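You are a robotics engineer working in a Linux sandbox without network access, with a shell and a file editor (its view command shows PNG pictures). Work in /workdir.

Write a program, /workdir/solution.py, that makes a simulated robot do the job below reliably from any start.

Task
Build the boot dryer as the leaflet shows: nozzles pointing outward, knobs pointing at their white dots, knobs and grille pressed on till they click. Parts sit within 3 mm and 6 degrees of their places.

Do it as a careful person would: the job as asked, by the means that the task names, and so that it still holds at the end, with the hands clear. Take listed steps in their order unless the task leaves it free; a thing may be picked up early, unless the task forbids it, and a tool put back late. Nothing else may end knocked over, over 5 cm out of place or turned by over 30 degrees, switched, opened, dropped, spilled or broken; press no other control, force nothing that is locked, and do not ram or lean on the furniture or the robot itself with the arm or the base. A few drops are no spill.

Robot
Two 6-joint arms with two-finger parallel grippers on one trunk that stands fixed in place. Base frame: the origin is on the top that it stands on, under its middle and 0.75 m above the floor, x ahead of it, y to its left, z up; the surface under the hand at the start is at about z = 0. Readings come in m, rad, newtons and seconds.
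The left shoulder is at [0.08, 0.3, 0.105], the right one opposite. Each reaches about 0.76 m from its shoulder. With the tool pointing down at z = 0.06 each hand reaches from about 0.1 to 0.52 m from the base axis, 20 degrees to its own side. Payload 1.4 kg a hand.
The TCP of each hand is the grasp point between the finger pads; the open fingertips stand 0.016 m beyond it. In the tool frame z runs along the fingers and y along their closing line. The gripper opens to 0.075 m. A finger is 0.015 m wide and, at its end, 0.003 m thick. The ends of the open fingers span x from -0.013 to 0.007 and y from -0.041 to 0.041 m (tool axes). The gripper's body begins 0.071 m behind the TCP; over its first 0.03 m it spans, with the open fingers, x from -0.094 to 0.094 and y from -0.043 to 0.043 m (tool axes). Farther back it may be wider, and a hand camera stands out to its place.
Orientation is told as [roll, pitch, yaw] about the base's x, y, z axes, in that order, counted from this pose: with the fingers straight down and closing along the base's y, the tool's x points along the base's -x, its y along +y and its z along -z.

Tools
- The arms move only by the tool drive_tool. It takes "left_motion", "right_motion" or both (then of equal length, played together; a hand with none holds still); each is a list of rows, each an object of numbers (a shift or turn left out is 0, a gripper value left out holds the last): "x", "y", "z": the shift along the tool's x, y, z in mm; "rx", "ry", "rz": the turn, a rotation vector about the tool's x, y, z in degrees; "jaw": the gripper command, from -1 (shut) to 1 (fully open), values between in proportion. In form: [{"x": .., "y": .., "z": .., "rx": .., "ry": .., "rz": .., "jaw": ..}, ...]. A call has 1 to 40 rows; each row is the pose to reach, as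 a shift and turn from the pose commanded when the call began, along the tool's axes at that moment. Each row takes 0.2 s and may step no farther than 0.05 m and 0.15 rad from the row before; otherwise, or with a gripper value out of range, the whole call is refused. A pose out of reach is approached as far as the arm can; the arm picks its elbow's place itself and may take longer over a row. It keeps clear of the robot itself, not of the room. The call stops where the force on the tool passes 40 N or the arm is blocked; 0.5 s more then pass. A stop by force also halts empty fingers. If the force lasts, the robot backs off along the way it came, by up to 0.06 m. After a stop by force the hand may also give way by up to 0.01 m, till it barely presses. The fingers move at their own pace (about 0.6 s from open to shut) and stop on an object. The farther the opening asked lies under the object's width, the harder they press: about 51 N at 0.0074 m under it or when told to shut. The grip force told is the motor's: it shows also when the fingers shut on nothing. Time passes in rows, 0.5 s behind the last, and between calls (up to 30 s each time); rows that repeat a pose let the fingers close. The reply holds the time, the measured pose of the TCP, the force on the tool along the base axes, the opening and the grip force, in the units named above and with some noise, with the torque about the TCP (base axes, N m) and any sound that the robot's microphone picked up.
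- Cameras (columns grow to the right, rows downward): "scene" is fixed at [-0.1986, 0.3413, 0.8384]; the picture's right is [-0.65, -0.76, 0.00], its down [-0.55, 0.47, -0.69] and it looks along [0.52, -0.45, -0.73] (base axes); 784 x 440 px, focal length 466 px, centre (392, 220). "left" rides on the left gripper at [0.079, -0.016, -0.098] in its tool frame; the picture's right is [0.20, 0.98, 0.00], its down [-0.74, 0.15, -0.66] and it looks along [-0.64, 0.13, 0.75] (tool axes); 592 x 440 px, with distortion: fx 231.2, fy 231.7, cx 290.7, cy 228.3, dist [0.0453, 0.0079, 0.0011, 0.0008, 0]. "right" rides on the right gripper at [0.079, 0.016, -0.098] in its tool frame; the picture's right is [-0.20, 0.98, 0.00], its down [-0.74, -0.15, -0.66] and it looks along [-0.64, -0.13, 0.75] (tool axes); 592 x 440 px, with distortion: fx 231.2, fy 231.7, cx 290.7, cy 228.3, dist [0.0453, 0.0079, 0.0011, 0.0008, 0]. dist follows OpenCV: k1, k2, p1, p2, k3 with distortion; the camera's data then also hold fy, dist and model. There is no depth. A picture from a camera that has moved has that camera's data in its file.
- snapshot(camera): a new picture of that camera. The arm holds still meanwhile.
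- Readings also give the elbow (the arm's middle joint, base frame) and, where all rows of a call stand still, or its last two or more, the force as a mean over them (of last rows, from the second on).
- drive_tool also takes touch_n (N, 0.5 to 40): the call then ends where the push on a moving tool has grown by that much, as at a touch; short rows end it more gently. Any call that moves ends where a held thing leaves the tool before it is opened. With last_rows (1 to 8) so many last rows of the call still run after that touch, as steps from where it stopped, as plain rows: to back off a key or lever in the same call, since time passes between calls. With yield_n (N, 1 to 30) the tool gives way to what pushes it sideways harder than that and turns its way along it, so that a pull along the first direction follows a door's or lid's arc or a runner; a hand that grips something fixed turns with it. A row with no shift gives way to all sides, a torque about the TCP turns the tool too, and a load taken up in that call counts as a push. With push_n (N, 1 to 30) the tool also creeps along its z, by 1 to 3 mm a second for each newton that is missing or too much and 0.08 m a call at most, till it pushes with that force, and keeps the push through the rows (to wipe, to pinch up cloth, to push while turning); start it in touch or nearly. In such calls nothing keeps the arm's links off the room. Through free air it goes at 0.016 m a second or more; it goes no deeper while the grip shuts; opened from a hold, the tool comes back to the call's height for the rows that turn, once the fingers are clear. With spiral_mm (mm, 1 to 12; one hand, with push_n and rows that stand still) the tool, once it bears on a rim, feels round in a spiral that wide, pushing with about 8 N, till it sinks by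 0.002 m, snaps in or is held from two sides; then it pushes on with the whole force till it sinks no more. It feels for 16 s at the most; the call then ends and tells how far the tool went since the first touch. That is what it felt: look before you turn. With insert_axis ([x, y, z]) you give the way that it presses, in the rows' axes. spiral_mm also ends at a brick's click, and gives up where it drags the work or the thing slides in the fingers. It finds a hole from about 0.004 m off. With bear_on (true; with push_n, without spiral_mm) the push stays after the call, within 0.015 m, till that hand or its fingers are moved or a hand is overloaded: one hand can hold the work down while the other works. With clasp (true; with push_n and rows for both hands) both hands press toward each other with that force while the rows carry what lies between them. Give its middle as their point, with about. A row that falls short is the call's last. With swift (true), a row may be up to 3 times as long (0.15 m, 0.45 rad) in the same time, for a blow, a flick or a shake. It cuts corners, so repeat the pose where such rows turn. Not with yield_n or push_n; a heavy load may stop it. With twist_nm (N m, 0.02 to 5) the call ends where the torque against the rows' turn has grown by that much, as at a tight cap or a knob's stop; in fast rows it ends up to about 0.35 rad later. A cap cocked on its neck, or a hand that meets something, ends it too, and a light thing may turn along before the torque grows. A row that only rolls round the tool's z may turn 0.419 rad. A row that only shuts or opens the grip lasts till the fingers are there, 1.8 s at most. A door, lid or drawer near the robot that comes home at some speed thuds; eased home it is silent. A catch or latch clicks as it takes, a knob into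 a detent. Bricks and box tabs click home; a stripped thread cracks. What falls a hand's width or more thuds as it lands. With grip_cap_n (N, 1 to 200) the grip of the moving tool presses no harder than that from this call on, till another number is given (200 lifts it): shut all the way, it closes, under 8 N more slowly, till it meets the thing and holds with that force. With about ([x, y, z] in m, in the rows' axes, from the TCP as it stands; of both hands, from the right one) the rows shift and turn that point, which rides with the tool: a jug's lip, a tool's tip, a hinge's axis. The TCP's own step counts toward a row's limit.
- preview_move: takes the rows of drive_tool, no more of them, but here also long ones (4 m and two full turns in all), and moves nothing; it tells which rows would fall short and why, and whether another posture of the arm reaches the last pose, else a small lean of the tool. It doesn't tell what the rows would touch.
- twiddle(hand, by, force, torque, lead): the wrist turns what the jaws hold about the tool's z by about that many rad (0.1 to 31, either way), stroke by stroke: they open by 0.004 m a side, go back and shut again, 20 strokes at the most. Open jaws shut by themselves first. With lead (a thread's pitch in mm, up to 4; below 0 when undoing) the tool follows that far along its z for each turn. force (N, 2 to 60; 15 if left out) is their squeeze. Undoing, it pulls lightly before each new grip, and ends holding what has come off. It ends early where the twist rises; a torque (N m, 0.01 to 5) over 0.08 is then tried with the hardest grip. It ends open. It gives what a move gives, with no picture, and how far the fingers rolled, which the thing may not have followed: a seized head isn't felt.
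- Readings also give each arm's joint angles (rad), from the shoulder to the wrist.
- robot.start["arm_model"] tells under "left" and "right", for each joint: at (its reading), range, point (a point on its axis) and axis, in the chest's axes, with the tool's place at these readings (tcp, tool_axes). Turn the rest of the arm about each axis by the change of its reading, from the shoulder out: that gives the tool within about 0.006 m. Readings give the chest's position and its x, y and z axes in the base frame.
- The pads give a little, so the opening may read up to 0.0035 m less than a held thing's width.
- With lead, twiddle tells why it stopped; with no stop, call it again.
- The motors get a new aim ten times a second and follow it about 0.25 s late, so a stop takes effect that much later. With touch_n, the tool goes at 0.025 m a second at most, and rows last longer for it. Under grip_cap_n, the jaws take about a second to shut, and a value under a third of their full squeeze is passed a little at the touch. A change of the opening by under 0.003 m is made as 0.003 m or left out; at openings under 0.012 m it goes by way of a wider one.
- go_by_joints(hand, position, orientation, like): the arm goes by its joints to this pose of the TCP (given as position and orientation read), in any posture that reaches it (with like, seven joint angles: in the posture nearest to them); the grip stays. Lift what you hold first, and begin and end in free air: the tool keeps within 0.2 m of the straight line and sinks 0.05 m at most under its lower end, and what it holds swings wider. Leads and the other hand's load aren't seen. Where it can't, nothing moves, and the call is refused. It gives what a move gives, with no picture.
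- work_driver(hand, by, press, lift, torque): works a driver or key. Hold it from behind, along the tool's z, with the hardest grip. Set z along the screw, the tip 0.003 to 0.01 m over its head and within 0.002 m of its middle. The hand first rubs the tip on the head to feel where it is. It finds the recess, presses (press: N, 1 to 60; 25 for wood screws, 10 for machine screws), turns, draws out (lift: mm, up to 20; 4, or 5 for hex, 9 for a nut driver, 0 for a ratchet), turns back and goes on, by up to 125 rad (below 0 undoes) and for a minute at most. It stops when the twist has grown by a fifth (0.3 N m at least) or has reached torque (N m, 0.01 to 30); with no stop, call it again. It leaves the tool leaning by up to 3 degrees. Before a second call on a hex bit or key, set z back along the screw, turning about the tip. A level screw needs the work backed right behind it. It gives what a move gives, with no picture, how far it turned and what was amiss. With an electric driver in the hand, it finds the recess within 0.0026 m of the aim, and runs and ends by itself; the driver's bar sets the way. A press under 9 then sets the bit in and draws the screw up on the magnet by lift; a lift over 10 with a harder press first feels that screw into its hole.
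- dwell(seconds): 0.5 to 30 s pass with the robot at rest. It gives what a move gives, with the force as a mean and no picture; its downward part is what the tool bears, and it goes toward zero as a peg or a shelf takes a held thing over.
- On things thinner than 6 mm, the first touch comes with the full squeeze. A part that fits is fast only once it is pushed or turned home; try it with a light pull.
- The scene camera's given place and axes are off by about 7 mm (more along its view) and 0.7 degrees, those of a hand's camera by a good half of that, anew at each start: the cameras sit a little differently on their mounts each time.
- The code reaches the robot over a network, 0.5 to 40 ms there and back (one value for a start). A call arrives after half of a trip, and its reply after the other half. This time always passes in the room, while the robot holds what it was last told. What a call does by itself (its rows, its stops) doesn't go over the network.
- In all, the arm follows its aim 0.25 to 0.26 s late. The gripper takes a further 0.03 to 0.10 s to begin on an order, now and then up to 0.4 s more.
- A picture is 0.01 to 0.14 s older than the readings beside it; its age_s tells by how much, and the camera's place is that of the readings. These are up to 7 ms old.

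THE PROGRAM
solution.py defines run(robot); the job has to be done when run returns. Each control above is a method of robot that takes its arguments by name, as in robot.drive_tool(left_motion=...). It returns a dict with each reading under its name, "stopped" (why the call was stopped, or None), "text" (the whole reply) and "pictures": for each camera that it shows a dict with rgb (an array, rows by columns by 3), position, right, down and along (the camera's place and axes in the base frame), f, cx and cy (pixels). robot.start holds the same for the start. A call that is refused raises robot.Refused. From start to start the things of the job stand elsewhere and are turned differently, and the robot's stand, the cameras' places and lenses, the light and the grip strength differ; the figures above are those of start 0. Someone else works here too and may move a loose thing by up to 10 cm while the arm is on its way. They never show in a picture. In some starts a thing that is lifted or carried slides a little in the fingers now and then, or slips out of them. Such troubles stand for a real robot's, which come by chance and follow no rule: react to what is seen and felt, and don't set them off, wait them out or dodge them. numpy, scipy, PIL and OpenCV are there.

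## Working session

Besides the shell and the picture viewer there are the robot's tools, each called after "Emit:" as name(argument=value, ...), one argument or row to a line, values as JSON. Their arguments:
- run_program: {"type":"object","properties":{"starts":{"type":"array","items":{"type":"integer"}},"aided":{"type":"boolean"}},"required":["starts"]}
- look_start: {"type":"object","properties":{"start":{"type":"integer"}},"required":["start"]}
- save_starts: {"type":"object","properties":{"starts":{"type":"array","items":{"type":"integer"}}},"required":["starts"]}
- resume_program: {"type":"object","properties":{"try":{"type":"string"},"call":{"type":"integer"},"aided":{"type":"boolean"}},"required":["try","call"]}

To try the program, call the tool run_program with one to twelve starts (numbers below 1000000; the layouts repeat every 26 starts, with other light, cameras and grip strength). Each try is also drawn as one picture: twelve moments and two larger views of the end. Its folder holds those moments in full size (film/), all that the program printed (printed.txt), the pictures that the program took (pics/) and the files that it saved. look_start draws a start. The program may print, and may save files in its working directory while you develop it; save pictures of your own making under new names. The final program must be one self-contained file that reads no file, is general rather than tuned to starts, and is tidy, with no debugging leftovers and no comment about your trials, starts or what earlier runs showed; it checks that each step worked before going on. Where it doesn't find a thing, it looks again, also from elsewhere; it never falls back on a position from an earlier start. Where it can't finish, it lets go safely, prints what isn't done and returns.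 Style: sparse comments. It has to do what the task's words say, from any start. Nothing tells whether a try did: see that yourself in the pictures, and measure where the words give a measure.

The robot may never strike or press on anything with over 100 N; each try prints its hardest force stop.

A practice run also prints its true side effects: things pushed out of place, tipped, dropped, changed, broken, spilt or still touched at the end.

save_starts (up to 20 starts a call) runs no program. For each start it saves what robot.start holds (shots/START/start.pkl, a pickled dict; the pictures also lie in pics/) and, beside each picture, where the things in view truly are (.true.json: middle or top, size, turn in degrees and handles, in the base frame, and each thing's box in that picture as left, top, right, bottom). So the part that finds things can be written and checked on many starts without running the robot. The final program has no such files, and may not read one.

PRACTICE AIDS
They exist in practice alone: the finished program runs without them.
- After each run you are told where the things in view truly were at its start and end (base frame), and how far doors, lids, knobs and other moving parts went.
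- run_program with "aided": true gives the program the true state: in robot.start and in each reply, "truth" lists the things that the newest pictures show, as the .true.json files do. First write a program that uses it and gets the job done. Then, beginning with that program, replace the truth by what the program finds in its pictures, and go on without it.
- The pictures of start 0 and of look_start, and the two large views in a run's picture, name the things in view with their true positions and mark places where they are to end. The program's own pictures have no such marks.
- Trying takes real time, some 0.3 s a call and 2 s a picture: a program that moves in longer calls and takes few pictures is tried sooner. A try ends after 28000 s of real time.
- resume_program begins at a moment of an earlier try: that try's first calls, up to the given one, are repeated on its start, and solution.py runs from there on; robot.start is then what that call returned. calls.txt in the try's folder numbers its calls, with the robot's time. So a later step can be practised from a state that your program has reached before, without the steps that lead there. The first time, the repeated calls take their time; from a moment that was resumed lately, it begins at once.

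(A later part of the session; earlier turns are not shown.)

```bash
cd /workdir; cat src/00_head.py src/10_shapes.py src/20_vision.py
```

```text
"""Builds the boot dryer from its loose parts.

The hand cameras calibrate the arms on the dryer's base. Each part is then found, gripped, measured
in the fingers, lined up over its place, pushed home and checked by fitting its shape to the pictures.
Lengths are in metres, angles in radians, poses are 4 x 4 matrices in the robot's base frame.
"""
import copy
import itertools
from dataclasses import dataclass
from functools import cached_property, lru_cache
from types import SimpleNamespace

import cv2
import numpy as np
from scipy.sparse.csgraph import dijkstra
from scipy.spatial import ConvexHull
from scipy.spatial.transform import Rotation

MM = 0.001
DEG = np.pi / 180
X, Y, Z = np.eye(3)


class Failed(Exception):
    pass


# ---------------------------------------------------------------- geometry

def norm(v):
    return np.linalg.norm(v, axis=-1)


def unit(v):
    return v / np.maximum(norm(v), 1e-12)[..., None]


def wrap(angle, period=2 * np.pi):
    return (angle + period / 2) % period - period / 2


def shift(p):
    p = np.asarray(p, float)
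    T = np.tile(np.eye(4), p.shape[:-1] + (1, 1))
    T[..., :3, 3] = p
    return T


def turn(axis, angle):
    angle = np.asarray(angle, float)
    T = np.tile(np.eye(4), angle.shape + (1, 1))
    i, j = (axis + 1) % 3, (axis + 2) % 3
    T[..., i, i] = T[..., j, j] = np.cos(angle)
    T[..., j, i] = np.sin(angle)
    T[..., i, j] = -np.sin(angle)
    return T


def standing(x, y, yaw=0.0, z=0.0):
    return shift([x, y, z]) @ turn(2, yaw)


def inv(T):
    out = np.zeros_like(T)
    out[..., :3, :3] = np.swapaxes(T[..., :3, :3], -1, -2)
    out[..., :3, 3] = -np.einsum('...ji,...j->...i', T[..., :3, :3], T[..., :3, 3])
    out[..., 3, 3] = 1
    return out


def apply(T, points):
    return points @ np.swapaxes(T[..., :3, :3], -1, -2) + T[..., None, :3, 3]


def from_twist(x):
    T = shift(x[:3])
    T[:3, :3] = Rotation.from_rotvec(x[3:]).as_matrix()
    return T


def to_twist(T):
    return np.r_[T[:3, 3], Rotation.from_matrix(T[:3, :3]).as_rotvec()]


def adjoint(T):
    R = T[:3, :3]
    return np.block([[R, np.cross(T[:3, 3], R.T).T], [np.zeros((3, 3)), R]])


def heading(T):
    return np.arctan2(T[..., 1, 0], T[..., 0, 0])


def lean(T):
    return np.arccos(np.clip(T[..., 2, 2], -1, 1))


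def circle(n):
    a = (np.arange(n) + 0.5) * 2 * np.pi / n
    return np.c_[np.cos(a), np.sin(a), np.zeros(n)]


def grid(*axes):
    return np.stack(np.meshgrid(*axes, indexing='ij'), -1)


def between(a, b, n):
    return np.linspace(a, b, 2 * n + 1)[1::2]


# ---------------------------------------------------------------- arm kinematics

DOWN = np.diag([-1.0, 1, -1, 1])
SHOULDER = {'left': shift([0.06, 0.3, 0.105]), 'right': shift([0.06, -0.3, 0.105])}
JOINT_AXES = (2, 1, 1, 1, 0, 2)
LINKS = shift([[0, 0, 0], [0.02, 0, 0], [0, 0, 0.264], [-0.06, 0, 0.245], [0, 0, 0.074], [0, 0, 0]])
FLANGE = shift([0.044, 0, 0.1663])
RANGE = {hand: np.array([[low, -1.53, 0.04, -1.535, -1.535, -2.055], [high, 2.05, 3.05, 1.535, 1.535, 2.055]])
         for hand, low, high in (('left', -3.0, 2.55), ('right', -2.55, 3.0))}
MOUNT = {
    hand: from_twist(np.r_[0.0786, 0.0162 * side, -0.0975, Rotation.from_matrix(
        [[-0.2029 * side, -0.7384, -0.6431], [0.9792, -0.1531 * side, -0.1332 * side],
         [0, -0.6567, 0.7542]]).as_rotvec()])
    for hand, side in (('left', -1), ('right', 1))}


def chain(root, q):
    """Frames of the six joints and of the tool, for one posture or many."""
    frames, T = [], root
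    for k, axis in enumerate(JOINT_AXES):
        T = T @ LINKS[k] @ turn(axis, q[..., k])
        frames.append(T)
    return frames + [T @ FLANGE]


def joint_twists(back, frames):
    """Per radian of each joint, the twist of the frame whose inverse is back."""
    return np.array([adjoint(back @ T)[:, 3 + axis] for T, axis in zip(frames, JOINT_AXES)]).T


def solve_joints(root, tool):
    """The elbow-up posture for a tool pose; NaN where it is out of reach."""
    wrist = inv(root) @ tool @ inv(FLANGE)
    x, y, z = np.moveaxis(wrist[..., :3, 3], -1, 0)
    swing = np.arctan2(y, x)
    M = turn(2, -swing) @ wrist
    tip = np.arcsin(np.clip(-M[..., 1, 2], -1, 1))
    pitch = (np.arctan2(M[..., 0, 2], M[..., 2, 2]) + 0.5) % (2 * np.pi) - 0.5
    roll = heading(inv(turn(1, pitch) @ turn(0, tip)) @ M)
    r = np.hypot(x, y) - 0.02 - 0.074 * np.sin(pitch)
    h = z - 0.074 * np.cos(pitch)
    a, b = 0.264, np.hypot(0.06, 0.245)
    c = (r * r + h * h - a * a - b * b) / (2 * a * b)
    bend = np.arccos(np.where(np.abs(c) < 1, c, np.nan))
    lift = np.arctan2(r, h) - np.arctan2(b * np.sin(bend), a + b * np.cos(bend))
    elbow = bend + np.arctan2(0.06, 0.245)
    return np.stack([swing, lift, elbow, pitch - lift - elbow, tip, roll], -1)


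def joint_room(hand, q):
    """Least distance from a joint limit or from a stretched elbow."""
    low, high = RANGE[hand]
    return np.nan_to_num(np.minimum(np.minimum(q - low, high - q).min(-1), (q[..., 2] - 0.5) / 3), nan=-1.0)


def in_range(hand, q, margin):
    return np.clip(q, RANGE[hand][0] + margin, RANGE[hand][1] - margin)


def pointing(position, yaw, tilt):
    """A tool pose whose fingers lean by tilt from straight down toward the heading yaw."""
    return shift(position) @ turn(2, yaw) @ turn(1, -np.asarray(tilt)) @ DOWN


# ---------------------------------------------------------------- shapes

def slab(low, high, corner=0.0):
    """A block: its pose, its half sizes and the radius of its four upright corners."""
    return shift(np.add(low, high) / 2), np.subtract(high, low) / 2, corner


def post(a, b, radius):
    T = shift(np.add(a, b) / 2)
    T[:3, :3] = Rotation.align_vectors([np.subtract(b, a)], [Z])[0].as_matrix()
    return T, np.array([radius, radius, norm(np.subtract(b, a)) / 2]), radius


def distance(blocks, points, reach=0.08):
    """Signed distance from each point to the nearest block, at most reach."""
    flat = points.reshape(-1, 3).T.astype(np.float32)
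    out = np.full(flat.shape[1], reach)
    for T, half, corner in blocks if flat.size else ():
        size = np.abs(T[:3, :3]) @ half + reach
        near = np.flatnonzero((np.abs(flat - T[:3, 3:].astype(np.float32)) < size[:, None]).all(0))
        if len(near):
            x, y, z = np.abs(T[:3, :3].T @ (flat[:, near] - T[:3, 3:])) - (half - [corner, corner, 0])[:, None]
            side = np.hypot(x.clip(0), y.clip(0)) + np.maximum(x, y).clip(None, 0) - corner
            gap = np.hypot(side.clip(0), z.clip(0)) + np.maximum(side, z).clip(None, 0)
            out[near] = np.minimum(out[near], gap)
    return out.reshape(points.shape[:-1])


class Shape:
    """A thing's edges, its curved outlines, the convex solids that hide things and the blocks that bound it.

    Built in millimetres. A line's sign is +1 where its outer side is the brighter one, -1 where it is
    the darker one and 0 where either may be; it shows only from the side that `face` points to.
    """

    def __init__(self):
        self.lines, self.sweeps, self.solids, self.blocks = [], [], [], []

    def line(self, points, tangent, outward, sign=0, face=(0, 0, 0)):
        def each(v):
            return np.broadcast_to(np.asarray(v, float), points.shape)
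        self.lines.append((points * MM, unit(each(tangent)), each(outward), np.full(len(points), sign), each(face)))

    def segment(self, a, b, outward, n, sign=0, face=(0, 0, 0)):
        self.line(between(a, b, n), np.subtract(b, a), outward, sign, face)

    def ring(self, r, z, n, sign=0, side=0, at=(0, 0)):
        """A circle on a top face (side 0), or only its near (+1) or far (-1) half."""
        u = circle(n)
        self.line(u * r + [*at, z], np.cross(Z, u), u, sign, side * u if side else Z)

    def sweep(self, centres, axes, radii, slopes):
        self.sweeps.append((centres * MM, axes, radii * MM, slopes))

    def solid(self, corners):
        corners = np.asarray(corners, float) * MM
        self.solids.append((corners, np.unique(ConvexHull(corners).equations.round(7), axis=0)))

    def rod(self, r, z0, z1, n, at=(0, 0), r1=None):
        r1 = r1 or r
        self.sweep(between([*at, z0], [*at, z1], n), np.tile(Z, (n, 1)), between(r, r1, n),
                   np.full(n, (r1 - r) / (z1 - z0)))
        self.solid(np.r_[circle(16) * r + [*at, z0], circle(16) * r1 + [*at, z1]])
        self.blocks.append(post(np.array([*at, z0]) * MM, np.array([*at, z1]) * MM, r * MM))

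    def can(self, r, top, height, n, m, r1=None):
        self.rod(r, 0, height, n, r1=r1)
        self.ring(top, height, m, side=-1)
        self.ring(r, 0, m, side=1)

    def box(self, hx, hy, z0, z1, n):
        for k in (1, -1):
            for z, low in ((z1, 0), (z0, 1)):
                out = 1 - 2 * low
                self.segment((-0.85 * hx, k * hy, z), (0.85 * hx, k * hy, z), (0, k, out), n, 0, (0, k * low, 0))
                self.segment((k * hx, -0.7 * hy, z), (k * hx, 0.7 * hy, z), (k, 0, out), 3, 0, (k * low, 0, 0))
            for j in (1, -1):
                self.segment((k * hx, j * hy, z0 + 2), (k * hx, j * hy, z1 - 2), (k, j, 0), int(z1 - z0) // 4)
        self.solid(list(itertools.product((hx, -hx), (hy, -hy), (z0, z1))))
        self.blocks.append(slab(np.array([-hx, -hy, z0]) * MM, np.array([hx, hy, z1]) * MM))

    def finish(self):
        self.lines = [np.concatenate(column) for column in zip(*self.lines)]
        self.sweeps = [np.concatenate(column) for column in zip(*self.sweeps)]
        self.corners = np.concatenate([corners for corners, _ in self.solids])
        self.middle = (self.corners.min(0) + self.corners.max(0)) / 2
        return self

    def blocks_at(self, pose):
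        return [(pose @ T, half, corner) for T, half, corner in self.blocks]

    def probes(self, scale=1.0, grow=0.0):
        """Points all over the shape's blocks, shrunk or grown."""
        ring = np.r_[circle(8), [0 * Z]]
        return np.concatenate([apply(T, ((ring if corner else np.sign(ring)) + k * Z) * (half * scale + grow))
                               for T, half, corner in self.blocks
                               for k in np.linspace(-1, 1, 2 + int(half[2] / 0.015))])

    def edges(self, eye):
        """Edge points as seen from eye, their normals across the line of sight, signs and visibility."""
        points, tangent, outward, sign, face = self.lines
        ray = unit(points - eye)
        normal = np.cross(ray, tangent)
        shown = ((face * ray).sum(1) <= 0) & (norm(normal) > 0.12)
        normal = unit(normal) * np.where((normal * outward).sum(1) < 0, -1, 1)[:, None]
        if self.sweeps:
            centres, axes, radii, slopes = self.sweeps
            along = ((eye - centres) * axes).sum(1)
            across = eye - centres - along[:, None] * axes
            c = ((radii + slopes * along) / np.maximum(norm(across), 1e-6)).clip(-1, 1)[:, None]
            for k in (1, -1):
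                u = c * unit(across) + k * np.sqrt(1 - c * c) * np.cross(axes, unit(across))
                points = np.r_[points, centres + radii[:, None] * u]
                normal = np.r_[normal, unit(u - slopes[:, None] * axes)]
                shown = np.r_[shown, np.abs(c[:, 0]) < 0.97]
                sign = np.r_[sign, 0 * radii]
        return points, normal, sign, shown

    def hides(self, eye, points, grow=-0.7 * MM):
        hidden = np.zeros(len(points), bool)
        for _, planes in self.solids:
            rate = (points - eye) @ planes[:, :3].T
            t = -(planes[:, :3] @ eye + planes[:, 3] - grow) / np.where(np.abs(rate) < 1e-12, 1e-12, rate)
            hidden |= np.where(rate < 0, t, 0).max(1) < np.where(rate < 0, 1, t).min(1).clip(None, 1)
        return hidden


DECK, SPIGOT_TOP = 49.8, 84
SPIGOTS = [(68.2, 85.2), (68.2, -85.2), (-68, 85.2), (-68, -85.2)]
WELL_X, SLOT_X, HEAT_X, TIMER_X = 30, 97, -37.7, -91.9


def dryer_shape():
    s = Shape()
    hx, hy, corner = 120, 135, 22.3
    for z, inset, side in ((DECK - 0.4, 0.4, -1), (DECK - 1.4, 0.2, 1), (4.1, 0, 1)):
        for k, u in enumerate(np.split(circle(24), 4)):
            centre = [(hx - corner) * (1, -1, -1, 1)[k], (hy - corner) * (1, 1, -1, -1)[k], z]
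            s.line(u * (corner - inset) + centre, np.cross(Z, u), u, 0, side * u)
        for k in (1, -1):
            x, y = k * (hx - inset), k * (hy - inset)
            s.segment((x, corner - hy, z), (x, hy - corner, z), k * X, 30, 0, side * k * X)
            s.segment((corner - hx, y, z), (hx - corner, y, z), k * Y, 26, 0, side * k * Y)
    rim = circle(16) * corner + np.sign(circle(16)) * [hx - corner, hy - corner, 0]
    s.solid(np.r_[rim + 4.1 * Z, rim + (DECK - 0.4) * Z])
    s.blocks.append(slab(np.array([-hx, -hy, 0]) * MM, np.array([hx, hy, DECK]) * MM, corner * MM))
    s.blocks.append(post(WELL_X * MM * X, np.array([WELL_X, 0, 56]) * MM, 27 * MM))
    for x, y in SPIGOTS:
        s.rod(15.35, DECK, SPIGOT_TOP - 1.5, 8, (x, y))
        s.ring(15.35, DECK, 24, side=1, at=(x, y))
        s.ring(11.66, SPIGOT_TOP, 24, 1, at=(x, y))
        for a, b in itertools.product((X, -X), (Y, -Y)):
            for out, run in ((a, b), (b, a)):
                start = np.array([x, y, SPIGOT_TOP]) + 1.43 * out
                s.segment(start + 3 * run, start + 10 * run, out, 2, -1, Z)
    s.ring(23.62, 56.15, 48, 1, at=(WELL_X, 0))
    s.ring(27.15, DECK, 40, side=1, at=(WELL_X, 0))
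    for k in (1, -1):
        s.segment((SLOT_X + k * 7.05, -18, DECK), (SLOT_X + k * 7.05, 18, DECK), k * X, 10, 1, Z)
        s.segment((SLOT_X - 5, k * 20.6, DECK), (SLOT_X + 5, k * 20.6, DECK), k * Y, 4, 1, Z)
    for x in (HEAT_X, TIMER_X):
        s.ring(3.04, DECK, 16, -1, at=(x, 23))
        s.ring(2.6, 57, 8, -1, at=(x, 0))
    return s.finish()


def tube_shape(shoulder, height, spigot=15.5, rim=18.4, top=14.2, vent=11.4):
    s = Shape()
    s.can(19, rim, shoulder, int(shoulder // 4.5), 40)
    s.ring(rim, shoulder, 40, side=1)
    s.rod(spigot, shoulder, height - 1.5, 5)
    s.ring(top, height, 32, side=-1)
    s.ring(vent, height, 24, 1)
    return s.finish()


def cup_shape(wall=12.5, top=30, inner=27.7, hub=20.3, hole=15.8):
    s = Shape()
    s.can(30, top, wall, 4, 56)
    s.ring(inner, wall, 48, 1)
    s.ring(hub, 14, 40, -1)
    s.ring(hole, 14, 40, 1)
    s.solid(np.r_[circle(16) * hub, circle(16) * hub + 14 * Z])
    return s.finish()


def grille_shape(r=29.8, top=29.2, first=24.2, pitch=5.55, width=2.5):
    s = Shape()
    s.can(r, top, 22, 6, 56)
    for k in range(3):
        s.ring(first - k * pitch, 22, 24, 1)
        s.ring(first - k * pitch - width, 22, 24, -1)
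    return s.finish()


def filter_shape(r=23.3, top=23.5, disc=12.5, green=20.6, hx=15.7, hy=3.0):
    s = Shape()
    s.can(r, top, disc, 3, 48)
    s.ring(green, disc, 40, 1)
    s.box(hx, hy, disc, 28, 8)
    return s.finish()


def cedar_shape(hx=19.8, hy=6.8, height=44.6):
    s = Shape()
    s.box(hx, hy, 0, height, 12)
    return s.finish()


def knob_shape(r=16.9, r1=16.2, top=15, height=17.9, start=1.6, end=15.3, half=1.75):
    s = Shape()
    s.can(r, top, height, 6, 32, r1)
    for k in (1, -1):
        s.segment((start + 1, k * half, height), (end - 1, k * half, height), k * Y, 8, -1, Z)
    s.segment((start, -0.5, height), (start, 0.5, height), -X, 1, -1, Z)
    return s.finish()


def nozzle_shape(collar, x1, z1, x2, z2, r0, r1, r2, mouth=0):
    s = Shape()
    s.rod(19, 0, collar, 6)
    s.ring(19, 0, 40, side=1)
    a, b, c = np.array([[0, 0, collar], [x1, 0, z1], [x2, 0, z2]])
    taper = np.polyfit([0, 0.5, 1], [r0, r1, r2], 2)

    def stations(t):
        k = t[:, None]
        speed = 2 * (1 - k) * (b - a) + 2 * k * (c - b)
        return ((1 - k) ** 2 * a + 2 * k * (1 - k) * b + k * k * c, unit(speed), np.polyval(taper, t),
                np.polyval(np.polyder(taper), t) / norm(speed))

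    s.sweep(*stations(between(0, 1, 18)))
    centres, axes, radii, _ = stations(np.linspace(0, 1, 5))
    spokes = [circle(16) @ [np.cross(Y, axis), Y, axis] for axis in axes]
    rings = [centre + r * u for centre, r, u in zip(centres, radii, spokes)]
    for k in range(4):
        s.solid(np.r_[rings[k], rings[k + 1]])
        s.blocks.append(post(centres[k] * MM, centres[k + 1] * MM, radii[k:k + 2].mean() * MM))
    out, tangent = spokes[-1], np.cross(axes[-1], spokes[-1])
    s.line(rings[-1], tangent, out + axes[-1])
    if mouth:
        s.line(centres[-1] + mouth * out, tangent, out, 1, axes[-1])
    return s.finish()


def leaflet_shape(half=206, length=295, tip=28 * DEG):
    s = Shape()
    top = length * np.array([np.sin(tip), 0, np.cos(tip)])
    s.segment(-half * Y, half * Y, -top, 40)
    s.segment(top - half * Y, top + half * Y, top, 20)
    for k in (1, -1):
        s.segment(k * half * Y, top + k * half * Y, k * Y, 25)
    s.solid([a + k * half * Y for a in (0 * top, top, top * [1, 0, 0]) for k in (1, -1)])
    T, size, corner = slab(np.array([0, -half, 0]) * MM, np.array([20, half, length]) * MM)
    s.blocks.append((turn(1, tip) @ T, size, corner))
    return s.finish()


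def finger_shape(side):
    """One finger in the tool frame with the jaws shut; side is the sign of its y."""
    s = Shape()
    tip = [(6, 0, 16), (2, 0, 16), (6, 3, 16), (2, 3, 16)]
    knee = [(6, 0, 3), (-10, 0, 6), (6, 5, 3), (-10, 5, 6)]
    root = [(10, 3, -60), (-68, 3, -48), (10, 24, -58), (-68, 24, -48)]
    plate = [(10, 3, -70), (-68, 3, -70), (10, 24, -70), (-68, 24, -70)]
    for lower, upper in ((tip, knee), (knee, root), (root, plate)):
        s.solid(np.array(lower + upper) * [1, side, 1])
    s.segment((6, 0, 0), (6, 0, 1), X, 1)
    return s.finish()


DRYER = dryer_shape()
LEAFLET = leaflet_shape()
FINGERS = {side: finger_shape(side) for side in (1, -1)}
PALM = Shape()
PALM.solid(list(itertools.product((13, -94), (55, -55), (-69, -110))))


# ---------------------------------------------------------------- pictures

# Log ratios of red and of blue to green, and log green, all relative to the table's wood; then their spreads.
COLOURS = {'wood': [(0, 0, -0.1), (0.035, 0.045, 0.35)],
           'black': [(-0.15, 0.27, -0.95), (0.06, 0.07, 0.35)],
           'white': [(-0.17, 0.27, 0.15), (0.045, 0.05, 0.3)],
           'blue': [(-0.5, 0.68, -0.75), (0.17, 0.13, 0.4)],
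           'green': [(-0.62, -0.05, -0.3), (0.16, 0.1, 0.3)],
           'orange': [(0.54, -0.46, -0.47), (0.08, 0.22, 0.35)],
           'brown': [(0.25, -0.06, -0.54), (0.05, 0.045, 0.3)],
           'red': [(0.8, 0.19, -0.85), (0.2, 0.08, 0.4)]}
LABEL = {name: k for k, name in enumerate([*COLOURS, 'other', 'unseen'])}


class View:
    """A picture with its lens: `image` has heightened colours, `free` marks usable pixels, `pose` is calibrated."""

    def __init__(self, camera, picture):
        self.camera = camera
        self.rgb = picture['rgb']
        plain = self.smooth()
        self.image = 2.5 * plain - 1.5 * plain.mean(2, keepdims=True)
        self.focal = np.array([picture['f'], picture.get('fy', picture['f'])])
        self.centre = np.array([picture['cx'], picture['cy']]) - 0.5
        self.dist = np.array(picture.get('dist', np.zeros(5)), float)
        self.read = shift(picture['position'])
        axes = np.array([picture['right'], picture['down'], picture['along']]).T
        self.read[:3, :3] = Rotation.from_matrix(axes).as_matrix()
        self.pose, self.q, self.way = self.read, None, None
        self.free = np.ones(self.rgb.shape[:2], np.uint8)

    def smooth(self):
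        return cv2.GaussianBlur(self.rgb.astype(np.float32), (0, 0), 0.7)

    @cached_property
    def labels(self):
        """The colour that each pixel has."""
        red, green, blue = np.moveaxis(np.log(self.smooth() + 6), 2, 0)
        tone = np.array([red - green, blue - green, green])
        wood = (np.abs(tone[0] - 0.25) < 0.15) & (np.abs(tone[1] + 0.45) < 0.25)
        tone -= np.median(tone[:, wood], 1)[:, None, None] if wood.any() else 0
        cost = [sum(((layer - m) / s) ** 2 + 2 * np.log(s) for layer, m, s in zip(tone, mean, spread))
                for mean, spread in COLOURS.values()]
        labels = np.argmin(cost + [np.zeros_like(red)], 0).astype(np.uint8)
        return np.where(self.free, labels, LABEL['unseen']).astype(np.uint8)

    def lookup(self, image, points, outside):
        """The values of an image at points in the room."""
        seen = apply(inv(self.pose), points)
        u, v = np.moveaxis(np.rint(self.pixels(seen)).astype(int), -1, 0)
        h, w = image.shape
        inside = (seen[..., 2] > 0.02) & (u >= 0) & (u < w) & (v >= 0) & (v < h)
        return np.where(inside, image[v.clip(0, h - 1), u.clip(0, w - 1)], outside)

    def pixels(self, points):
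        depth = np.maximum(points[..., 2], 1e-3)
        x, y = (points[..., 0] / depth).clip(-3, 3), (points[..., 1] / depth).clip(-3, 3)
        k1, k2, p1, p2, k3 = self.dist
        r2 = x * x + y * y
        k = 1 + r2 * (k1 + r2 * (k2 + r2 * k3))
        return np.stack([x * k + 2 * p1 * x * y + p2 * (r2 + 2 * x * x),
                         y * k + p1 * (r2 + 2 * y * y) + 2 * p2 * x * y], -1) * self.focal + self.centre

    def usable(self, uv):
        h, w = self.free.shape
        u, v = np.moveaxis(np.rint(uv).astype(int), -1, 0)
        return (u > 2) & (u < w - 3) & (v > 3) & (v < h - 3) & (self.free[v.clip(0, h - 1), u.clip(0, w - 1)] > 0)

    def on_screen(self, points, normals):
        """Pixels of edge points, their normals in the picture, and pixels per metre along these."""
        uv = self.pixels(points)
        tangent = unit(self.pixels(points + 1e-4 * np.cross(normals, unit(points))) - uv)
        across = np.c_[tangent[:, 1], -tangent[:, 0]]
        scale = ((self.pixels(points + 1e-4 * normals) - uv) * across).sum(1) / 1e-4
        return uv, across * np.sign(scale)[:, None], np.abs(scale)

    def paint(self, canvas, shape, T, value):
        """Fills the outline of a shape at pose T in the camera's frame."""
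        for corners, _ in shape.solids:
            points = apply(T, corners)
            if points[:, 2].min() > 0.005:
                hull = cv2.convexHull(np.rint(self.pixels(points) * 8).astype(np.int32))
                cv2.fillConvexPoly(canvas, hull, value, shift=3)


def sample(image, uv):
    uv = uv.astype(np.float32)
    return cv2.remap(image, uv[..., 0], uv[..., 1], cv2.INTER_LINEAR, borderMode=cv2.BORDER_REPLICATE)


def find_steps(view, uv, across, sign, reach):
    """Offset and strength of the likeliest colour step along each short line."""
    if not len(uv):
        return np.zeros(0), np.zeros(0)
    k = np.arange(-reach - 1.5, reach + 1.6, 0.5)
    line = uv[:, None] + k[:, None] * across[:, None]
    beside = np.c_[-across[:, 1], across[:, 0]][:, None]
    profile = sum(sample(view.image, line + j * beside) for j in (-1, 0, 1)) / 3
    step, k = profile[:, 4:] - profile[:, :-4], k[2:-2]
    size = np.where(sign[:, None] == 0, np.sqrt((step ** 2).mean(2)), np.maximum(step.mean(2) * sign[:, None], 0))
    mid = size[:, 1:-1]
    score = ((mid >= size[:, :-2]) & (mid > size[:, 2:])) * mid / (mid + 12) * np.exp(-0.5 * (k[1:-1] / reach) ** 2)
    best = score.argmax(1) + 1
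    a, b, c = (size[np.arange(len(best)), best + j] for j in (-1, 0, 1))
    return k[best] + 0.25 * (a - c) / np.minimum(a - 2 * b + c, -1e-6), np.where(score.max(1) > 0, b, 0)


def visible_edges(view, shape, T, blockers=()):
    eye = inv(T)[:3, 3]
    points, normals, sign, shown = shape.edges(eye)
    seen = apply(T, points)
    keep = np.flatnonzero(shown & (seen[:, 2] > 0.03) & view.usable(view.pixels(seen)))
    keep = keep[~shape.hides(eye, points[keep])]
    for other, pose in blockers:
        back = inv(pose)
        keep = keep[~other.hides(back[:3, 3], apply(back, seen[keep]), 1 * MM)]
    return seen[keep], normals[keep] @ T[:3, :3].T, sign[keep], keep


class Edges:
    """A shape's edges at pose T in the camera's frame, matched to the picture within reach pixels.

    A small twist x of the shape in the camera's frame should make `rows @ x` equal `offset`.
    """

    def __init__(self, view, shape, T, reach, blockers=()):
        points, normals, sign, self.index = visible_edges(view, shape, T, blockers)
        self.uv, across, scale = view.on_screen(points, normals)
        self.offset, strength = find_steps(view, self.uv, across, sign, reach)
        self.weight = (strength > 3) * strength ** 2 / (strength ** 2 + 100)
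        self.rows = np.c_[normals, np.cross(points, normals)] * scale[:, None]
        self.hits = (self.weight * np.exp(-0.5 * (self.offset / 0.8) ** 2)).sum()
        self.share = self.hits / (len(self.offset) + 5)


@dataclass
class Fit:
    pose: np.ndarray
    information: np.ndarray
    hits: float
    share: float
    count: int


def fit(shape, pose, spread, sights, reaches=(6, 4, 3, 2, 2)):
    """Refines a pose on the edges in one or more pictures.

    spread is the covariance of a twist in the shape's own frame. Each sight is a view, the transform from
    the pose's frame to its camera, and the (shape, pose in that camera) pairs that may be in the way.
    """
    prior, total = np.linalg.inv(spread), np.zeros(6)
    for reach in reaches:
        found = [Edges(view, shape, T @ pose, reach, blockers) for view, T, blockers in sights]
        rows = np.concatenate([e.rows @ adjoint(T @ pose) for e, (_, T, _) in zip(found, sights)])
        offset = np.concatenate([e.offset for e in found])
        weight = np.concatenate([e.weight for e in found])
        x = np.zeros(6)
        for scale in reach / np.array([1.5, 2.5, 3.5, 4]):
            w = weight / (1 + ((offset - rows @ x) / scale) ** 2) ** 2 / max(scale, 1) ** 2
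            information = rows.T @ (rows * w[:, None])
            x = np.linalg.solve(information + prior, rows.T @ (w * offset) - prior @ total)
        pose, total = pose @ from_twist(x), total + x
    found = [Edges(view, shape, T @ pose, 2, blockers) for view, T, blockers in sights]
    hits, count = sum(e.hits for e in found), sum(len(e.offset) for e in found)
    return Fit(pose, information, hits, hits / (count + 5), count)


@lru_cache(1)
def edge_maps(view):
    """How well each pixel matches an edge of each of 16 directions: signed ones first, then either sign."""
    smooth = cv2.GaussianBlur(np.log(np.maximum(view.image.mean(2), 0) + 20), (0, 0), 1.2)
    gx, gy = cv2.Sobel(smooth, cv2.CV_32F, 1, 0) / 8, cv2.Sobel(smooth, cv2.CV_32F, 0, 1) / 8
    size = np.hypot(gx, gy) + 1e-6
    gain = size / (size + 0.02) * (view.free > 0)
    maps = []
    for dx, dy, _ in turn(2, np.arange(16) * np.pi / 8)[:, :3, 0].tolist():
        match = np.maximum((gx * dx + gy * dy) / size, 0) ** 2
        maps.append(cv2.GaussianBlur(cv2.dilate(match * match * match * gain, np.ones((3, 3))), (0, 0), 1.5))
    maps = np.pad((255 * np.array(maps)).astype(np.uint8), ((0, 0), (1, 1), (1, 1)))
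    return np.r_[maps, np.maximum(maps, np.roll(maps, 8, 0))]


def best_guesses(view, shape, T, twists, count, blockers=()):
    """Of many small twists of a shape at pose T in the camera's frame, those that fit best and differ."""
    points, normals, sign, _ = visible_edges(view, shape, T, blockers)
    if len(points) < 8:
        return twists[:1]
    some = slice(None, None, 1 + len(points) // 200)
    points, normals, sign = points[some], normals[some], sign[some]
    across = view.on_screen(points, normals)[1]
    layer = np.rint(np.arctan2(across[:, 1], across[:, 0]) * 8 / np.pi + 8 * (sign < 0)).astype(int) % 16
    moves = shift(twists[:, :3])
    moves[:, :3, :3] = Rotation.from_rotvec(twists[:, 3:]).as_matrix()
    uv = view.pixels(apply(T @ moves @ inv(T), points))
    u, v = np.moveaxis(np.rint(uv).astype(int) + 1, -1, 0)
    maps = edge_maps(view)
    score = maps[layer + 16 * (sign == 0), v.clip(0, maps.shape[1] - 1), u.clip(0, maps.shape[2] - 1)].mean(1)
    chosen = []
    for _ in range(count):
        chosen.append(score.argmax())
        score[norm(uv[:, ::8] - uv[chosen[-1], ::8]).mean(1) < 5] = -1
    return twists[chosen]


def search_fit(shape, view, T, spread, rng, blockers=()):
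    """Fits a shape near pose T in the camera's frame, from several starts where that pose is unsure."""
    starts, reaches = [T], [(5, 3, 2, 2)]
    if np.sqrt(spread.diagonal()[:3].max()) * view.focal[0] / norm(T[:3, 3]) > 2:
        twists = rng.multivariate_normal(np.zeros(6), 1.5 * spread, 4000)
        starts += [T @ from_twist(x) for x in best_guesses(view, shape, T, twists, 5, blockers)]
        reaches = [(8, 6, 4, 3, 2, 2), (4, 3, 2, 2)]
    return max((fit(shape, start, 4 * spread, [(view, np.eye(4), blockers)], reach)
                for start in starts for reach in reaches), key=lambda found: found.hits)


def spread_of(position, tilt, yaw):
    return np.diag(np.r_[np.broadcast_to(position, 3), tilt, tilt, yaw] ** 2)
```

```bash
cd /workdir; cat src/30_calibration.py src/40_arm.py src/50_space.py src/60_parts.py
```

```text
# ---------------------------------------------------------------- calibration

class Calibration:
    """The dryer's place and all that the readings get wrong, estimated from pictures of the dryer.

    The state holds the dryer's x, y and yaw, the scene camera's error and, for each arm, the error of its
    foot, its joint offsets, the error of its camera's mount, its joints' sag and their backlash.
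    """

    ARM = np.r_[[0.025] * 3, [0.01] * 3, [0.04] * 6, [0.004] * 3, [0.006] * 3,
                0, 0.002, 0.003, 0.01, 0.015, 0, [0.002] * 6] + 1e-6
    START = {'scene': 3, 'left': 9, 'right': 39}
    JITTER = spread_of(0.3 * MM, 0.0015, 0.0015)

    def __init__(self):
        self.x = np.r_[0.3, np.zeros(68)]
        self.cov = np.diag(np.r_[0.1, 0.2, 0.3, [0.007] * 3, [0.01] * 3, self.ARM, self.ARM] ** 2)
        for hand, root in SHOULDER.items():
            self.trust(hand, solve_joints(root, pointing(root[:3, 3] + [0.35, 0, 0.02], 0, 0)), 0.003)
        self.prior = self.x.copy(), self.cov.copy()
        self.samples = []

    def trust(self, hand, q, error):
        """Takes the fingertips' read position at a posture to be right within an error."""
        *frames, tool = chain(SHOULDER[hand], q)
        back, J = inv(tool), np.zeros((3, len(self.x)))
        J[:, self.START[hand]:][:, :12] = np.c_[adjoint(back @ SHOULDER[hand]), joint_twists(back, frames)][:3]
        self.cov -= self.cov @ J.T @ np.linalg.solve(J @ self.cov @ J.T + error ** 2 * np.eye(3), J @ self.cov)

    @property
    def dryer(self):
        return standing(*self.x[:3])

    def terms(self, hand):
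        return self.x[self.START[hand]:][:30].reshape(5, 6)

    def root(self, hand):
        return SHOULDER[hand] @ from_twist(self.terms(hand)[0])

    def mount(self, hand):
        return from_twist(self.terms(hand)[2]) @ MOUNT[hand]

    @staticmethod
    def load(q):
        """Roughly the torque that the arm's weight puts on each joint."""
        upper, fore = q[..., 1], q[..., 1] + q[..., 2]
        hand = fore + q[..., 3]
        wrist = 0.8 * np.sin(hand) + 1.6 * np.sin(hand) * np.cos(q[..., 4])
        elbow = wrist + 5 * np.sin(fore - 0.24)
        none = np.zeros_like(upper)
        return np.stack([none, elbow + 8.4 * np.sin(upper), elbow, wrist, -1.6 * np.cos(hand) * np.sin(q[..., 4]),
                         none], -1)

    def frames(self, hand, q, way=0):
        _, offset, _, sag, lash = self.terms(hand)
        return chain(self.root(hand), q + offset + sag * self.load(q) + lash * way)

    def tool(self, hand, q, way=0):
        return self.frames(hand, q, way)[-1]

    def joints(self, hand, tool):
        """The readings at which the tool truly has this pose."""
        _, offset, _, sag, _ = self.terms(hand)
        q = solve_joints(self.root(hand), tool) - offset
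        return q - sag * self.load(q)

    def camera(self, view):
        """The camera's pose, and the twists of the world in it per unit of each state."""
        J = np.zeros((6, len(self.x)))
        k = self.START[view.camera]
        if view.camera == 'scene':
            J[:, k:k + 6] = -np.eye(6)
            return view.read @ from_twist(self.x[k:k + 6]), J
        frames = self.frames(view.camera, view.q, view.way)
        pose = frames[-1] @ self.mount(view.camera)
        back = inv(pose)
        axes = joint_twists(back, frames)
        J[:, k:k + 30] = -np.hstack([adjoint(back @ self.root(view.camera)), axes, adjoint(back @ frames[-1]),
                                     axes * self.load(view.q), axes * view.way])
        return pose, J

    def expect(self, view, pose, on_dryer=False):
        """A thing's pose in the camera, the derivative of its twist by the state, and the arm's jitter."""
        camera, J = self.camera(view)
        T = inv(camera) @ pose
        J = adjoint(inv(T)) @ J
        if on_dryer:
            J[:, :3] = adjoint(inv(pose) @ shift(self.dryer[:3, 3]))[:, [0, 1, 5]]
        A = adjoint(inv(T) @ shift(0.12 * Z))
        return T, J, A @ self.JITTER @ A.T

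    def doubt(self, hand, q):
        """How unsure the dryer's pose would be in a picture from this posture."""
        _, J, jitter = self.expect(SimpleNamespace(camera=hand, q=q, way=0), self.dryer, True)
        return np.linalg.slogdet(J @ self.cov @ J.T + jitter)[1]

    def add(self, view, measured, information):
        """Takes in the dryer's pose as fitted in a camera's frame."""
        camera = SimpleNamespace(camera=view.camera, read=view.read, q=view.q, way=view.way)
        self.samples.append((camera, measured, information))
        mean, cov = self.prior
        for _ in range(2):
            A = np.linalg.inv(cov)
            b = A @ (mean - self.x)
            for view, measured, information in self.samples:
                T, J, jitter = self.expect(view, self.dryer, True)
                W = information @ np.linalg.inv(np.eye(6) + jitter @ information)
                A, b = A + J.T @ W @ J, b + J.T @ W @ to_twist(inv(T) @ measured)
            self.cov = np.linalg.inv(A)
            self.x = self.x + self.cov @ b

    def loosen(self, distance):
        """Allows for the dryer having slid by about this much."""
        self.cov = self.cov.copy()
        self.cov[:3, :3] += np.diag([1, 1, 25]) * distance ** 2
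        self.prior, self.samples = (self.x.copy(), self.cov.copy()), []


# ---------------------------------------------------------------- motion

OPEN = 0.075
STIFFNESS = np.array([80, 80, 80, 10, 10, 10])
FRICTION = np.array([7, 15, 14, 17, 12, 12]) * 0.001


class Arm:
    """Drives one arm along joint paths, leading each joint by its friction."""

    def __init__(self, robot, hand, calibration):
        self.robot, self.hand, self.calibration = robot, hand, calibration
        self.way = np.zeros(6)
        self.q = None
        self.take(robot.start)
        self.aim, self.adrift = self.read, True

    def take(self, reply):
        self.reply = reply
        self.read = shift(reply[self.hand + '_position'])
        self.read[:3, :3] = Rotation.from_euler('xyz', reply[self.hand + '_orientation']).as_matrix() @ DOWN[:3, :3]
        q = solve_joints(SHOULDER[self.hand], self.read)
        if self.q is not None:
            self.way = np.clip(self.way + (q - self.q) / 0.003, -1, 1)
        self.q = q
        self.gap = reply[self.hand + '_finger_gap']

    @property
    def tool(self):
        return self.calibration.tool(self.hand, self.q, self.way)

    @property
    def lead(self):
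        """How far each joint's command is ahead of its reading."""
        return solve_joints(SHOULDER[self.hand], self.aim) - self.q

    def joints(self, tool):
        """The posture for a tool pose, as near as the joints' ranges allow."""
        return in_range(self.hand, self.calibration.joints(self.hand, tool), 0.02)

    def rows(self, poses, gap=None):
        rows = []
        for pose in poses:
            x = to_twist(inv(self.aim) @ pose) / np.repeat([MM, DEG], 3)
            rows.append(dict(zip(('x', 'y', 'z', 'rx', 'ry', 'rz'), x.tolist())))
            if gap is not None:
                rows[-1]['jaw'] = float(np.clip(2 * gap / OPEN - 1, -1, 1))
        return {self.hand + '_motion': rows}

    def drive(self, poses, gap=None, **options):
        """Plays commanded poses; returns why the arm stopped early, if it did."""
        for k in range(0, len(poses), 40):
            part = poses[k:k + 40]
            self.take(self.robot.drive_tool(**self.rows(part, gap), **options))
            self.aim = part[-1]
            if self.reply['stopped'] or 'push_n' in options:
                self.aim, self.adrift = self.read, True
                return self.reply['stopped']
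        return None

    def anchor(self):
        """Makes the commanded pose known again, with the hand in free air."""
        pose = chain(SHOULDER[self.hand], in_range(self.hand, self.q, 0.01))[-1]
        angles = Rotation.from_matrix((pose @ DOWN)[:3, :3]).as_euler('xyz')
        self.take(self.robot.go_by_joints(hand=self.hand, position=pose[:3, 3].tolist(), orientation=angles.tolist()))
        self.aim, self.adrift = pose, False

    def command(self, path, step, gap=None, **options):
        """Runs the commanded joints through the postures of path, step metres a row."""
        fine = densify(np.r_[[self.q + self.lead], in_range(self.hand, path, 0.004)], 0.01)
        tools = chain(SHOULDER[self.hand], fine)[-1]
        turns = np.arccos(np.clip((np.einsum('nij,nij->n', tools[1:, :3, :3], tools[:-1, :3, :3]) - 1) / 2, -1, 1))
        cost = np.maximum(norm(np.diff(tools[:, :3, 3], axis=0)) / step, turns / min(0.135, 6 * step))
        cost = np.r_[0, np.cumsum(cost + 1e-9)]
        ease = [0.3, 0.65] if cost[-1] > 4 else []
        steps = np.r_[ease, np.ones(max(1, int(np.ceil(cost[-1] - 2 * sum(ease))))), ease[::-1]]
        marks = np.r_[np.cumsum(steps) / steps.sum(), 1] * cost[-1]
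        rows = np.stack([np.interp(marks, cost, column) for column in fine.T], -1)
        return self.drive(chain(SHOULDER[self.hand], rows)[-1], gap, **options)

    def follow(self, path, step=0.035, gap=None, **options):
        """Moves the joints themselves along path."""
        path = densify(np.r_[[self.q], path], 0.02)
        moves = np.diff(path, axis=0)
        moving = np.abs(path - path[0]).max(0) > 0.0012
        lead = FRICTION * np.clip(moves / (0.05 * np.abs(moves).max(1, keepdims=True) + 1e-9), -1, 1) * moving
        return self.command(np.r_[[path[0] + lead[0]], path[1:] + lead], step, gap, **options)

    def line_to(self, tool, step=0.012, **options):
        """Moves the tool straight to a pose."""
        path = self.joints(straight(self.tool, tool))
        if np.isnan(path).any():
            raise Failed('a pose is out of reach')
        return self.follow(path[1:], step, **options)

    def miss(self, tool, point):
        """The way from a point that rides with the tool to where that pose would put it."""
        return (apply(tool, point[None]) - apply(self.tool, point[None]))[0]

    def settle(self, tool, point, within, tries=5):
        """Steps till the point misses by no more than a distance, or by twice that in height."""
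        for _ in range(tries):
            askew = norm(to_twist(inv(tool) @ self.tool)[3:])
            if norm(self.miss(tool, point) * [1, 1, 0.5]) < within and askew < DEG:
                return True
            error = self.joints(tool) - self.joints(self.tool)
            way = np.sign(error) * (np.abs(error) > 0.0008)
            keep = (way == 0) | (way * self.lead > 0.6 * FRICTION)
            lead = np.where(keep, self.lead, 0.9 * way * FRICTION).clip(-2 * FRICTION, 2 * FRICTION)
            if np.isnan(error).any() or self.command([self.q + error * np.abs(way) + lead], 0.015):
                break
        return False

    def press(self, point, force):
        """Bears straight down with a point that rides with the tool, then lets up; tells what was heard."""
        *frames, tool = self.calibration.frames(self.hand, self.q)
        at = shift(apply(tool, point[None])[0])
        torque = -force * joint_twists(inv(at), frames)[2]
        lead = torque / STIFFNESS + FRICTION * np.clip(torque / 0.2 / STIFFNESS / FRICTION, -1, 1)
        self.command([self.q + lead], 0.006)
        heard = self.reply['text']
        self.command([self.q], 0.012)
        return heard + self.reply['text']

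    def reaches(self, tools):
        """Whether the robot would let the hand go through these poses."""
        poses = chain(SHOULDER[self.hand], self.joints(np.array(tools)))[-1]
        return np.isfinite(poses).all() and 'fall short' not in self.robot.preview_move(**self.rows(poses))['text']

    def jaws(self, gap):
        self.drive([self.aim] * 2, gap)


def densify(path, step):
    pieces = [np.linspace(a, b, int(np.abs(b - a).max() / step) + 2)[1:] for a, b in zip(path, path[1:])]
    return np.concatenate([path[:1]] + pieces)


def straight(a, b, step=0.008):
    x = to_twist(inv(a) @ b)
    n = int(max(norm(x[:3]) / step, norm(x[3:]) / (6 * step))) + 2
    return np.array([a @ from_twist(x * k) for k in np.linspace(0, 1, n)])


# ---------------------------------------------------------------- free space

def finger_balls(gap):
    """Balls (x, y, z, radius) that fill the fingers, in the tool frame."""
    balls = []
    for z in (14, 7, -2, -14, -29, -46, -62):
        r = min(1.7 + 0.145 * (16 - z), 11)
        near, far = 7.3 - 0.05 * z - r, max(1.02 * z - 18, -68) + r
        for x in np.linspace(near, far, 2 + int((near - far) / (2 * r + 6))):
            balls += [(x, side * (gap / MM / 2 + r), z, r) for side in (1, -1)]
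    return np.array(balls) * MM


def hand_balls(hand, gap):
    y = MOUNT[hand][1, 3] / MM
    palm = [(x, k, -90, 20) for x in (-8, -42, -76) for k in (-30, 0, 30)]
    camera = [(82, y, -101, 21), (56, y, -112, 12), (32, y, -118, 14)]
    return np.r_[finger_balls(gap), np.array(palm + camera + [(-44, 0, -130, 38)]) * MM]


ARM_BALLS = {1: [(0, 0, 130, 45), (0, 0, 200, 45)],
             2: [(0, 0, 0, 52), (-55, 0, 20, 48), (-60, 0, 80, 42), (-60, 0, 135, 40), (-60, 0, 190, 40)],
             3: [(0, 0, 0, 48)], 4: [(0, 0, 0, 45)]}
TABLE = slab([-2, -2, -1], [2, 2, 0])
STAND = [post(0 * Z, 0.036 * Z, 0.037), post([0.02, 0, 0.05], [-0.25, 0, 0.75], 0.012)]
for y in (0.3, -0.3):
    STAND += [slab([0.038, y - 0.09, 0], [0.082, y + 0.09, 0.043]), post([0.063, y, 0], [0.063, y, 0.123], 0.044)]
KEEP_OFF = 0.017


class Space:
    """The room that one arm has among a set of blocks, with its jaws at a gap and perhaps holding points."""

    def __init__(self, calibration, hand, blocks, gap, held=np.zeros((0, 3)), keep_off=KEEP_OFF):
        self.calibration, self.hand, self.blocks, self.keep_off = calibration, hand, blocks, keep_off
        self.tool_balls = np.r_[hand_balls(hand, gap), np.c_[held, np.zeros(len(held))]]

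    def balls(self, frames):
        groups = [(frames[k], np.array(balls) * MM) for k, balls in ARM_BALLS.items()] + [(frames[-1], self.tool_balls)]
        return (np.concatenate([apply(T, balls[:, :3]) for T, balls in groups], -2),
                np.concatenate([balls[:, 3] for _, balls in groups]))

    def clearance(self, q):
        """Room to the blocks, and to where the robot, going by its readings, stops short of its stand or arm."""
        centres, radii = self.balls(self.calibration.frames(self.hand, q))
        room = (distance(self.blocks, centres) - radii).min(-1)
        centres, _ = self.balls(chain(SHOULDER[self.hand], q))
        stand = (distance(STAND, centres[..., 2:, :], 0.1) - radii[2:]).min(-1)
        bulky = centres[..., np.isin(radii, (0.020, 0.021)), None, :]
        own = (norm(bulky - centres[..., None, :7, :]) - radii[:7] - 0.015).min((-1, -2))
        return np.minimum(room, np.minimum(stand, own) - self.keep_off)

    def route(self, start, goal, margin=0.018):
        """Postures from start to goal with free straight joint moves between them."""
        ends = np.array([start, goal])
        places, rooms = self.calibration.tool(self.hand, ends)[:, :3, 3], self.clearance(ends)

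        def free(q):
            away = norm(self.calibration.tool(self.hand, q)[:, None, :3, 3] - places)
            return self.clearance(q) > np.minimum(margin, (rooms - 0.002 + 0.1 * away).min(1))

        if free(densify(ends, 0.03)).all():
            return ends[1:]
        rng = np.random.default_rng(0)
        vias = start + (goal - start) * rng.uniform(-0.4, 1.4, (500, 1)).clip(0, 1)
        vias += rng.normal([0, -0.25, 0, -0.2, 0, 0], [0.2, 0.35, 0.35, 0.4, 0.3, 0.4], (500, 6)) * rng.random((500, 1))
        vias = vias[joint_room(self.hand, vias) > 0.04]
        nodes = np.r_[ends, vias[free(vias)][:120]]
        cost = norm((nodes[:, None] - nodes) * [1, 1, 0.8, 0.5, 0.4, 0.25]) + 0.05
        checked = set()
        for _ in range(600):
            before = dijkstra(cost, indices=1, return_predecessors=True)[1]
            if before[0] < 0:
                break
            path = [0]
            while path[-1] != 1:
                path.append(before[path[-1]])
            for a, b in zip(path, path[1:]):
                if (a, b) not in checked and not free(densify(nodes[[a, b]], 0.03)).all():
                    cost[a, b] = cost[b, a] = np.inf
                    break
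                checked.add((a, b))
            else:
                return nodes[path[1:]]
        raise Failed('no free path')


# ---------------------------------------------------------------- the parts and the leaflet's steps

AZIMUTHS, TILTS = np.meshgrid(np.arange(36) * 10 * DEG, np.arange(-29, 31) * 6 * DEG, indexing='ij')


class Hold:
    """The grips, by azimuth and tilt, that pinch a part across a width at a height (mm) on its axis.

    Flat faces take the azimuth `facing` or its opposite, within a tolerance (degrees).
    """

    def __init__(self, shape, width, height, facing=0, tolerance=90):
        self.width, self.point = width * MM, height * MM * Z
        top = shape.corners[:, 2].max()
        self.opening = min(OPEN, self.width + 0.026)
        self.parting = OPEN if top > 0.06 else min(OPEN, self.width + 0.014)
        self.pad = (0.012 if height < 20 else 0.008) * Z
        self.grips = pointing(np.tile(self.point, AZIMUTHS.shape + (1,)), AZIMUTHS, TILTS) @ shift(-self.pad)
        balls = hand_balls('left', self.width)
        self.allowed = (distance(shape.blocks, apply(self.grips, balls[:, :3])) - balls[:, 3]).min(-1) > -0.002
        self.standing = (apply(self.grips, balls[:, :3])[..., 2] - balls[:, 3]).min(-1) > 0.001
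        self.depth = top - self.point[2] + 0.012
        askew = np.abs(wrap(AZIMUTHS - facing * DEG, np.pi))
        self.allowed &= askew < (tolerance + 1) * DEG
        self.cost = 0.008 * np.abs(TILTS - 12 * DEG) + (0.02 * askew if tolerance < 90 else 0)


class Kind:
    """turns tells how many yaws of the part look alike; push is the force that sends it home."""

    def __init__(self, name, shape, colour, turns, push, *holds, swivels=False):
        self.name, self.shape, self.colour, self.turns, self.push = name, shape, colour, turns, push
        self.holds, self.swivels = [Hold(shape, *hold) for hold in holds], swivels
        self.rests = [np.eye(4)]
        self.inside, around = shape.probes(0.72), shape.probes(1, 0.016)
        self.around = around[distance(shape.blocks, around) > 0.012]

    def yaws(self, rest):
        """The headings at which the part looks different in a rest."""
        turns = self.turns if abs(rest[2, 2]) > 0.9 else 1
        return np.arange(0, 359 / turns, 15) * DEG

    def spun(self, pose):
        """A pose turned about the part's own axis, in steps through all its different looks."""
        return pose @ turn(2, self.yaws(np.eye(4)))


CEDAR = Kind('cedar block', cedar_shape(), 'brown', 2, 6, (14, 38, 0, 0), (41, 38, 90, 30))
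FILTER = Kind('filter', filter_shape(), 'green', 2, 6, (6, 19.9, 0, 0), (46.6, 8))
GRILLE = Kind('grille', grille_shape(), 'white', 36, 25, (59.6, 12))
HEAT_KNOB = Kind('heat knob', knob_shape(14.4, 13.6, 12.6, 17.9, 1.5, 12.8, 1.6), 'red', 1, 25, (28.8, 10))
TIMER_KNOB = Kind('timer knob', knob_shape(), 'black', 1, 25, (34, 10))
CUP = Kind('drip cup', cup_shape(), 'blue', 36, 5, (60, 8))
TUBE = Kind('air tube', tube_shape(76, 95), 'white', 36, 6, (38, 50))
EXTENSION = Kind('extension', tube_shape(53, 72), 'blue', 36, 6, (38, 32))
BOOT = Kind('boot nozzle', nozzle_shape(26.8, 1, 58.2, 40.1, 85.6, 17.9, 17.8, 11.6), 'black', 1, 4, (38, 22),
            swivels=True)
SHOE = Kind('shoe nozzle', nozzle_shape(31.9, 5, 51.8, 34.3, 70.1, 18.1, 17.9, 11.5, 8.8), 'orange', 1, 4, (38, 22), (38, 12),
            swivels=True)


@dataclass(eq=False)
class Part:
    kind: Kind
    pose: np.ndarray
    place: 'Place' = None

    @property
    def blocks(self):
        return self.kind.shape.blocks_at(self.pose)


@dataclass(eq=False)
class Place:
    """Where a part belongs in the dryer's frame, and the height of its foot as it starts to go on."""
    kind: Kind
    x: float
    y: float
    seat: float
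    entry: float
    yaw: float = 0.0
    below: 'Place' = None
    part: Part = None
    tries: int = 0
    done: bool = False

    def pose(self, z=None):
        return standing(self.x * MM, self.y * MM, self.yaw, (self.seat if z is None else z) * MM)


def leaflet_steps():
    left = np.pi / 2
    cups = [Place(CUP, x, y, DECK, SPIGOT_TOP) for x, y in SPIGOTS]
    tubes = [Place(TUBE, cup.x, cup.y, DECK + 14, SPIGOT_TOP, below=cup) for cup in cups]

    def on(kind, below, shoulder):
        seat = below.seat + shoulder
        return Place(kind, below.x, below.y, seat, seat + 19, np.sign(below.y) * left, below)

    extensions = [on(EXTENSION, tube, 76) for tube in tubes[:2]]
    well = Place(FILTER, WELL_X, 0, 38, 56, left)
    return [[Place(CEDAR, SLOT_X, 0, 25, DECK, left), well],
            [Place(GRILLE, WELL_X, 0, DECK, 58, below=well)],
            [Place(HEAT_KNOB, HEAT_X, 0, DECK, 57, left), Place(TIMER_KNOB, TIMER_X, 0, DECK, 57, left)],
            cups, tubes, extensions,
            [on(BOOT, extension, 53) for extension in extensions],
            [on(SHOE, tube, 76) for tube in tubes[2:]]]
```

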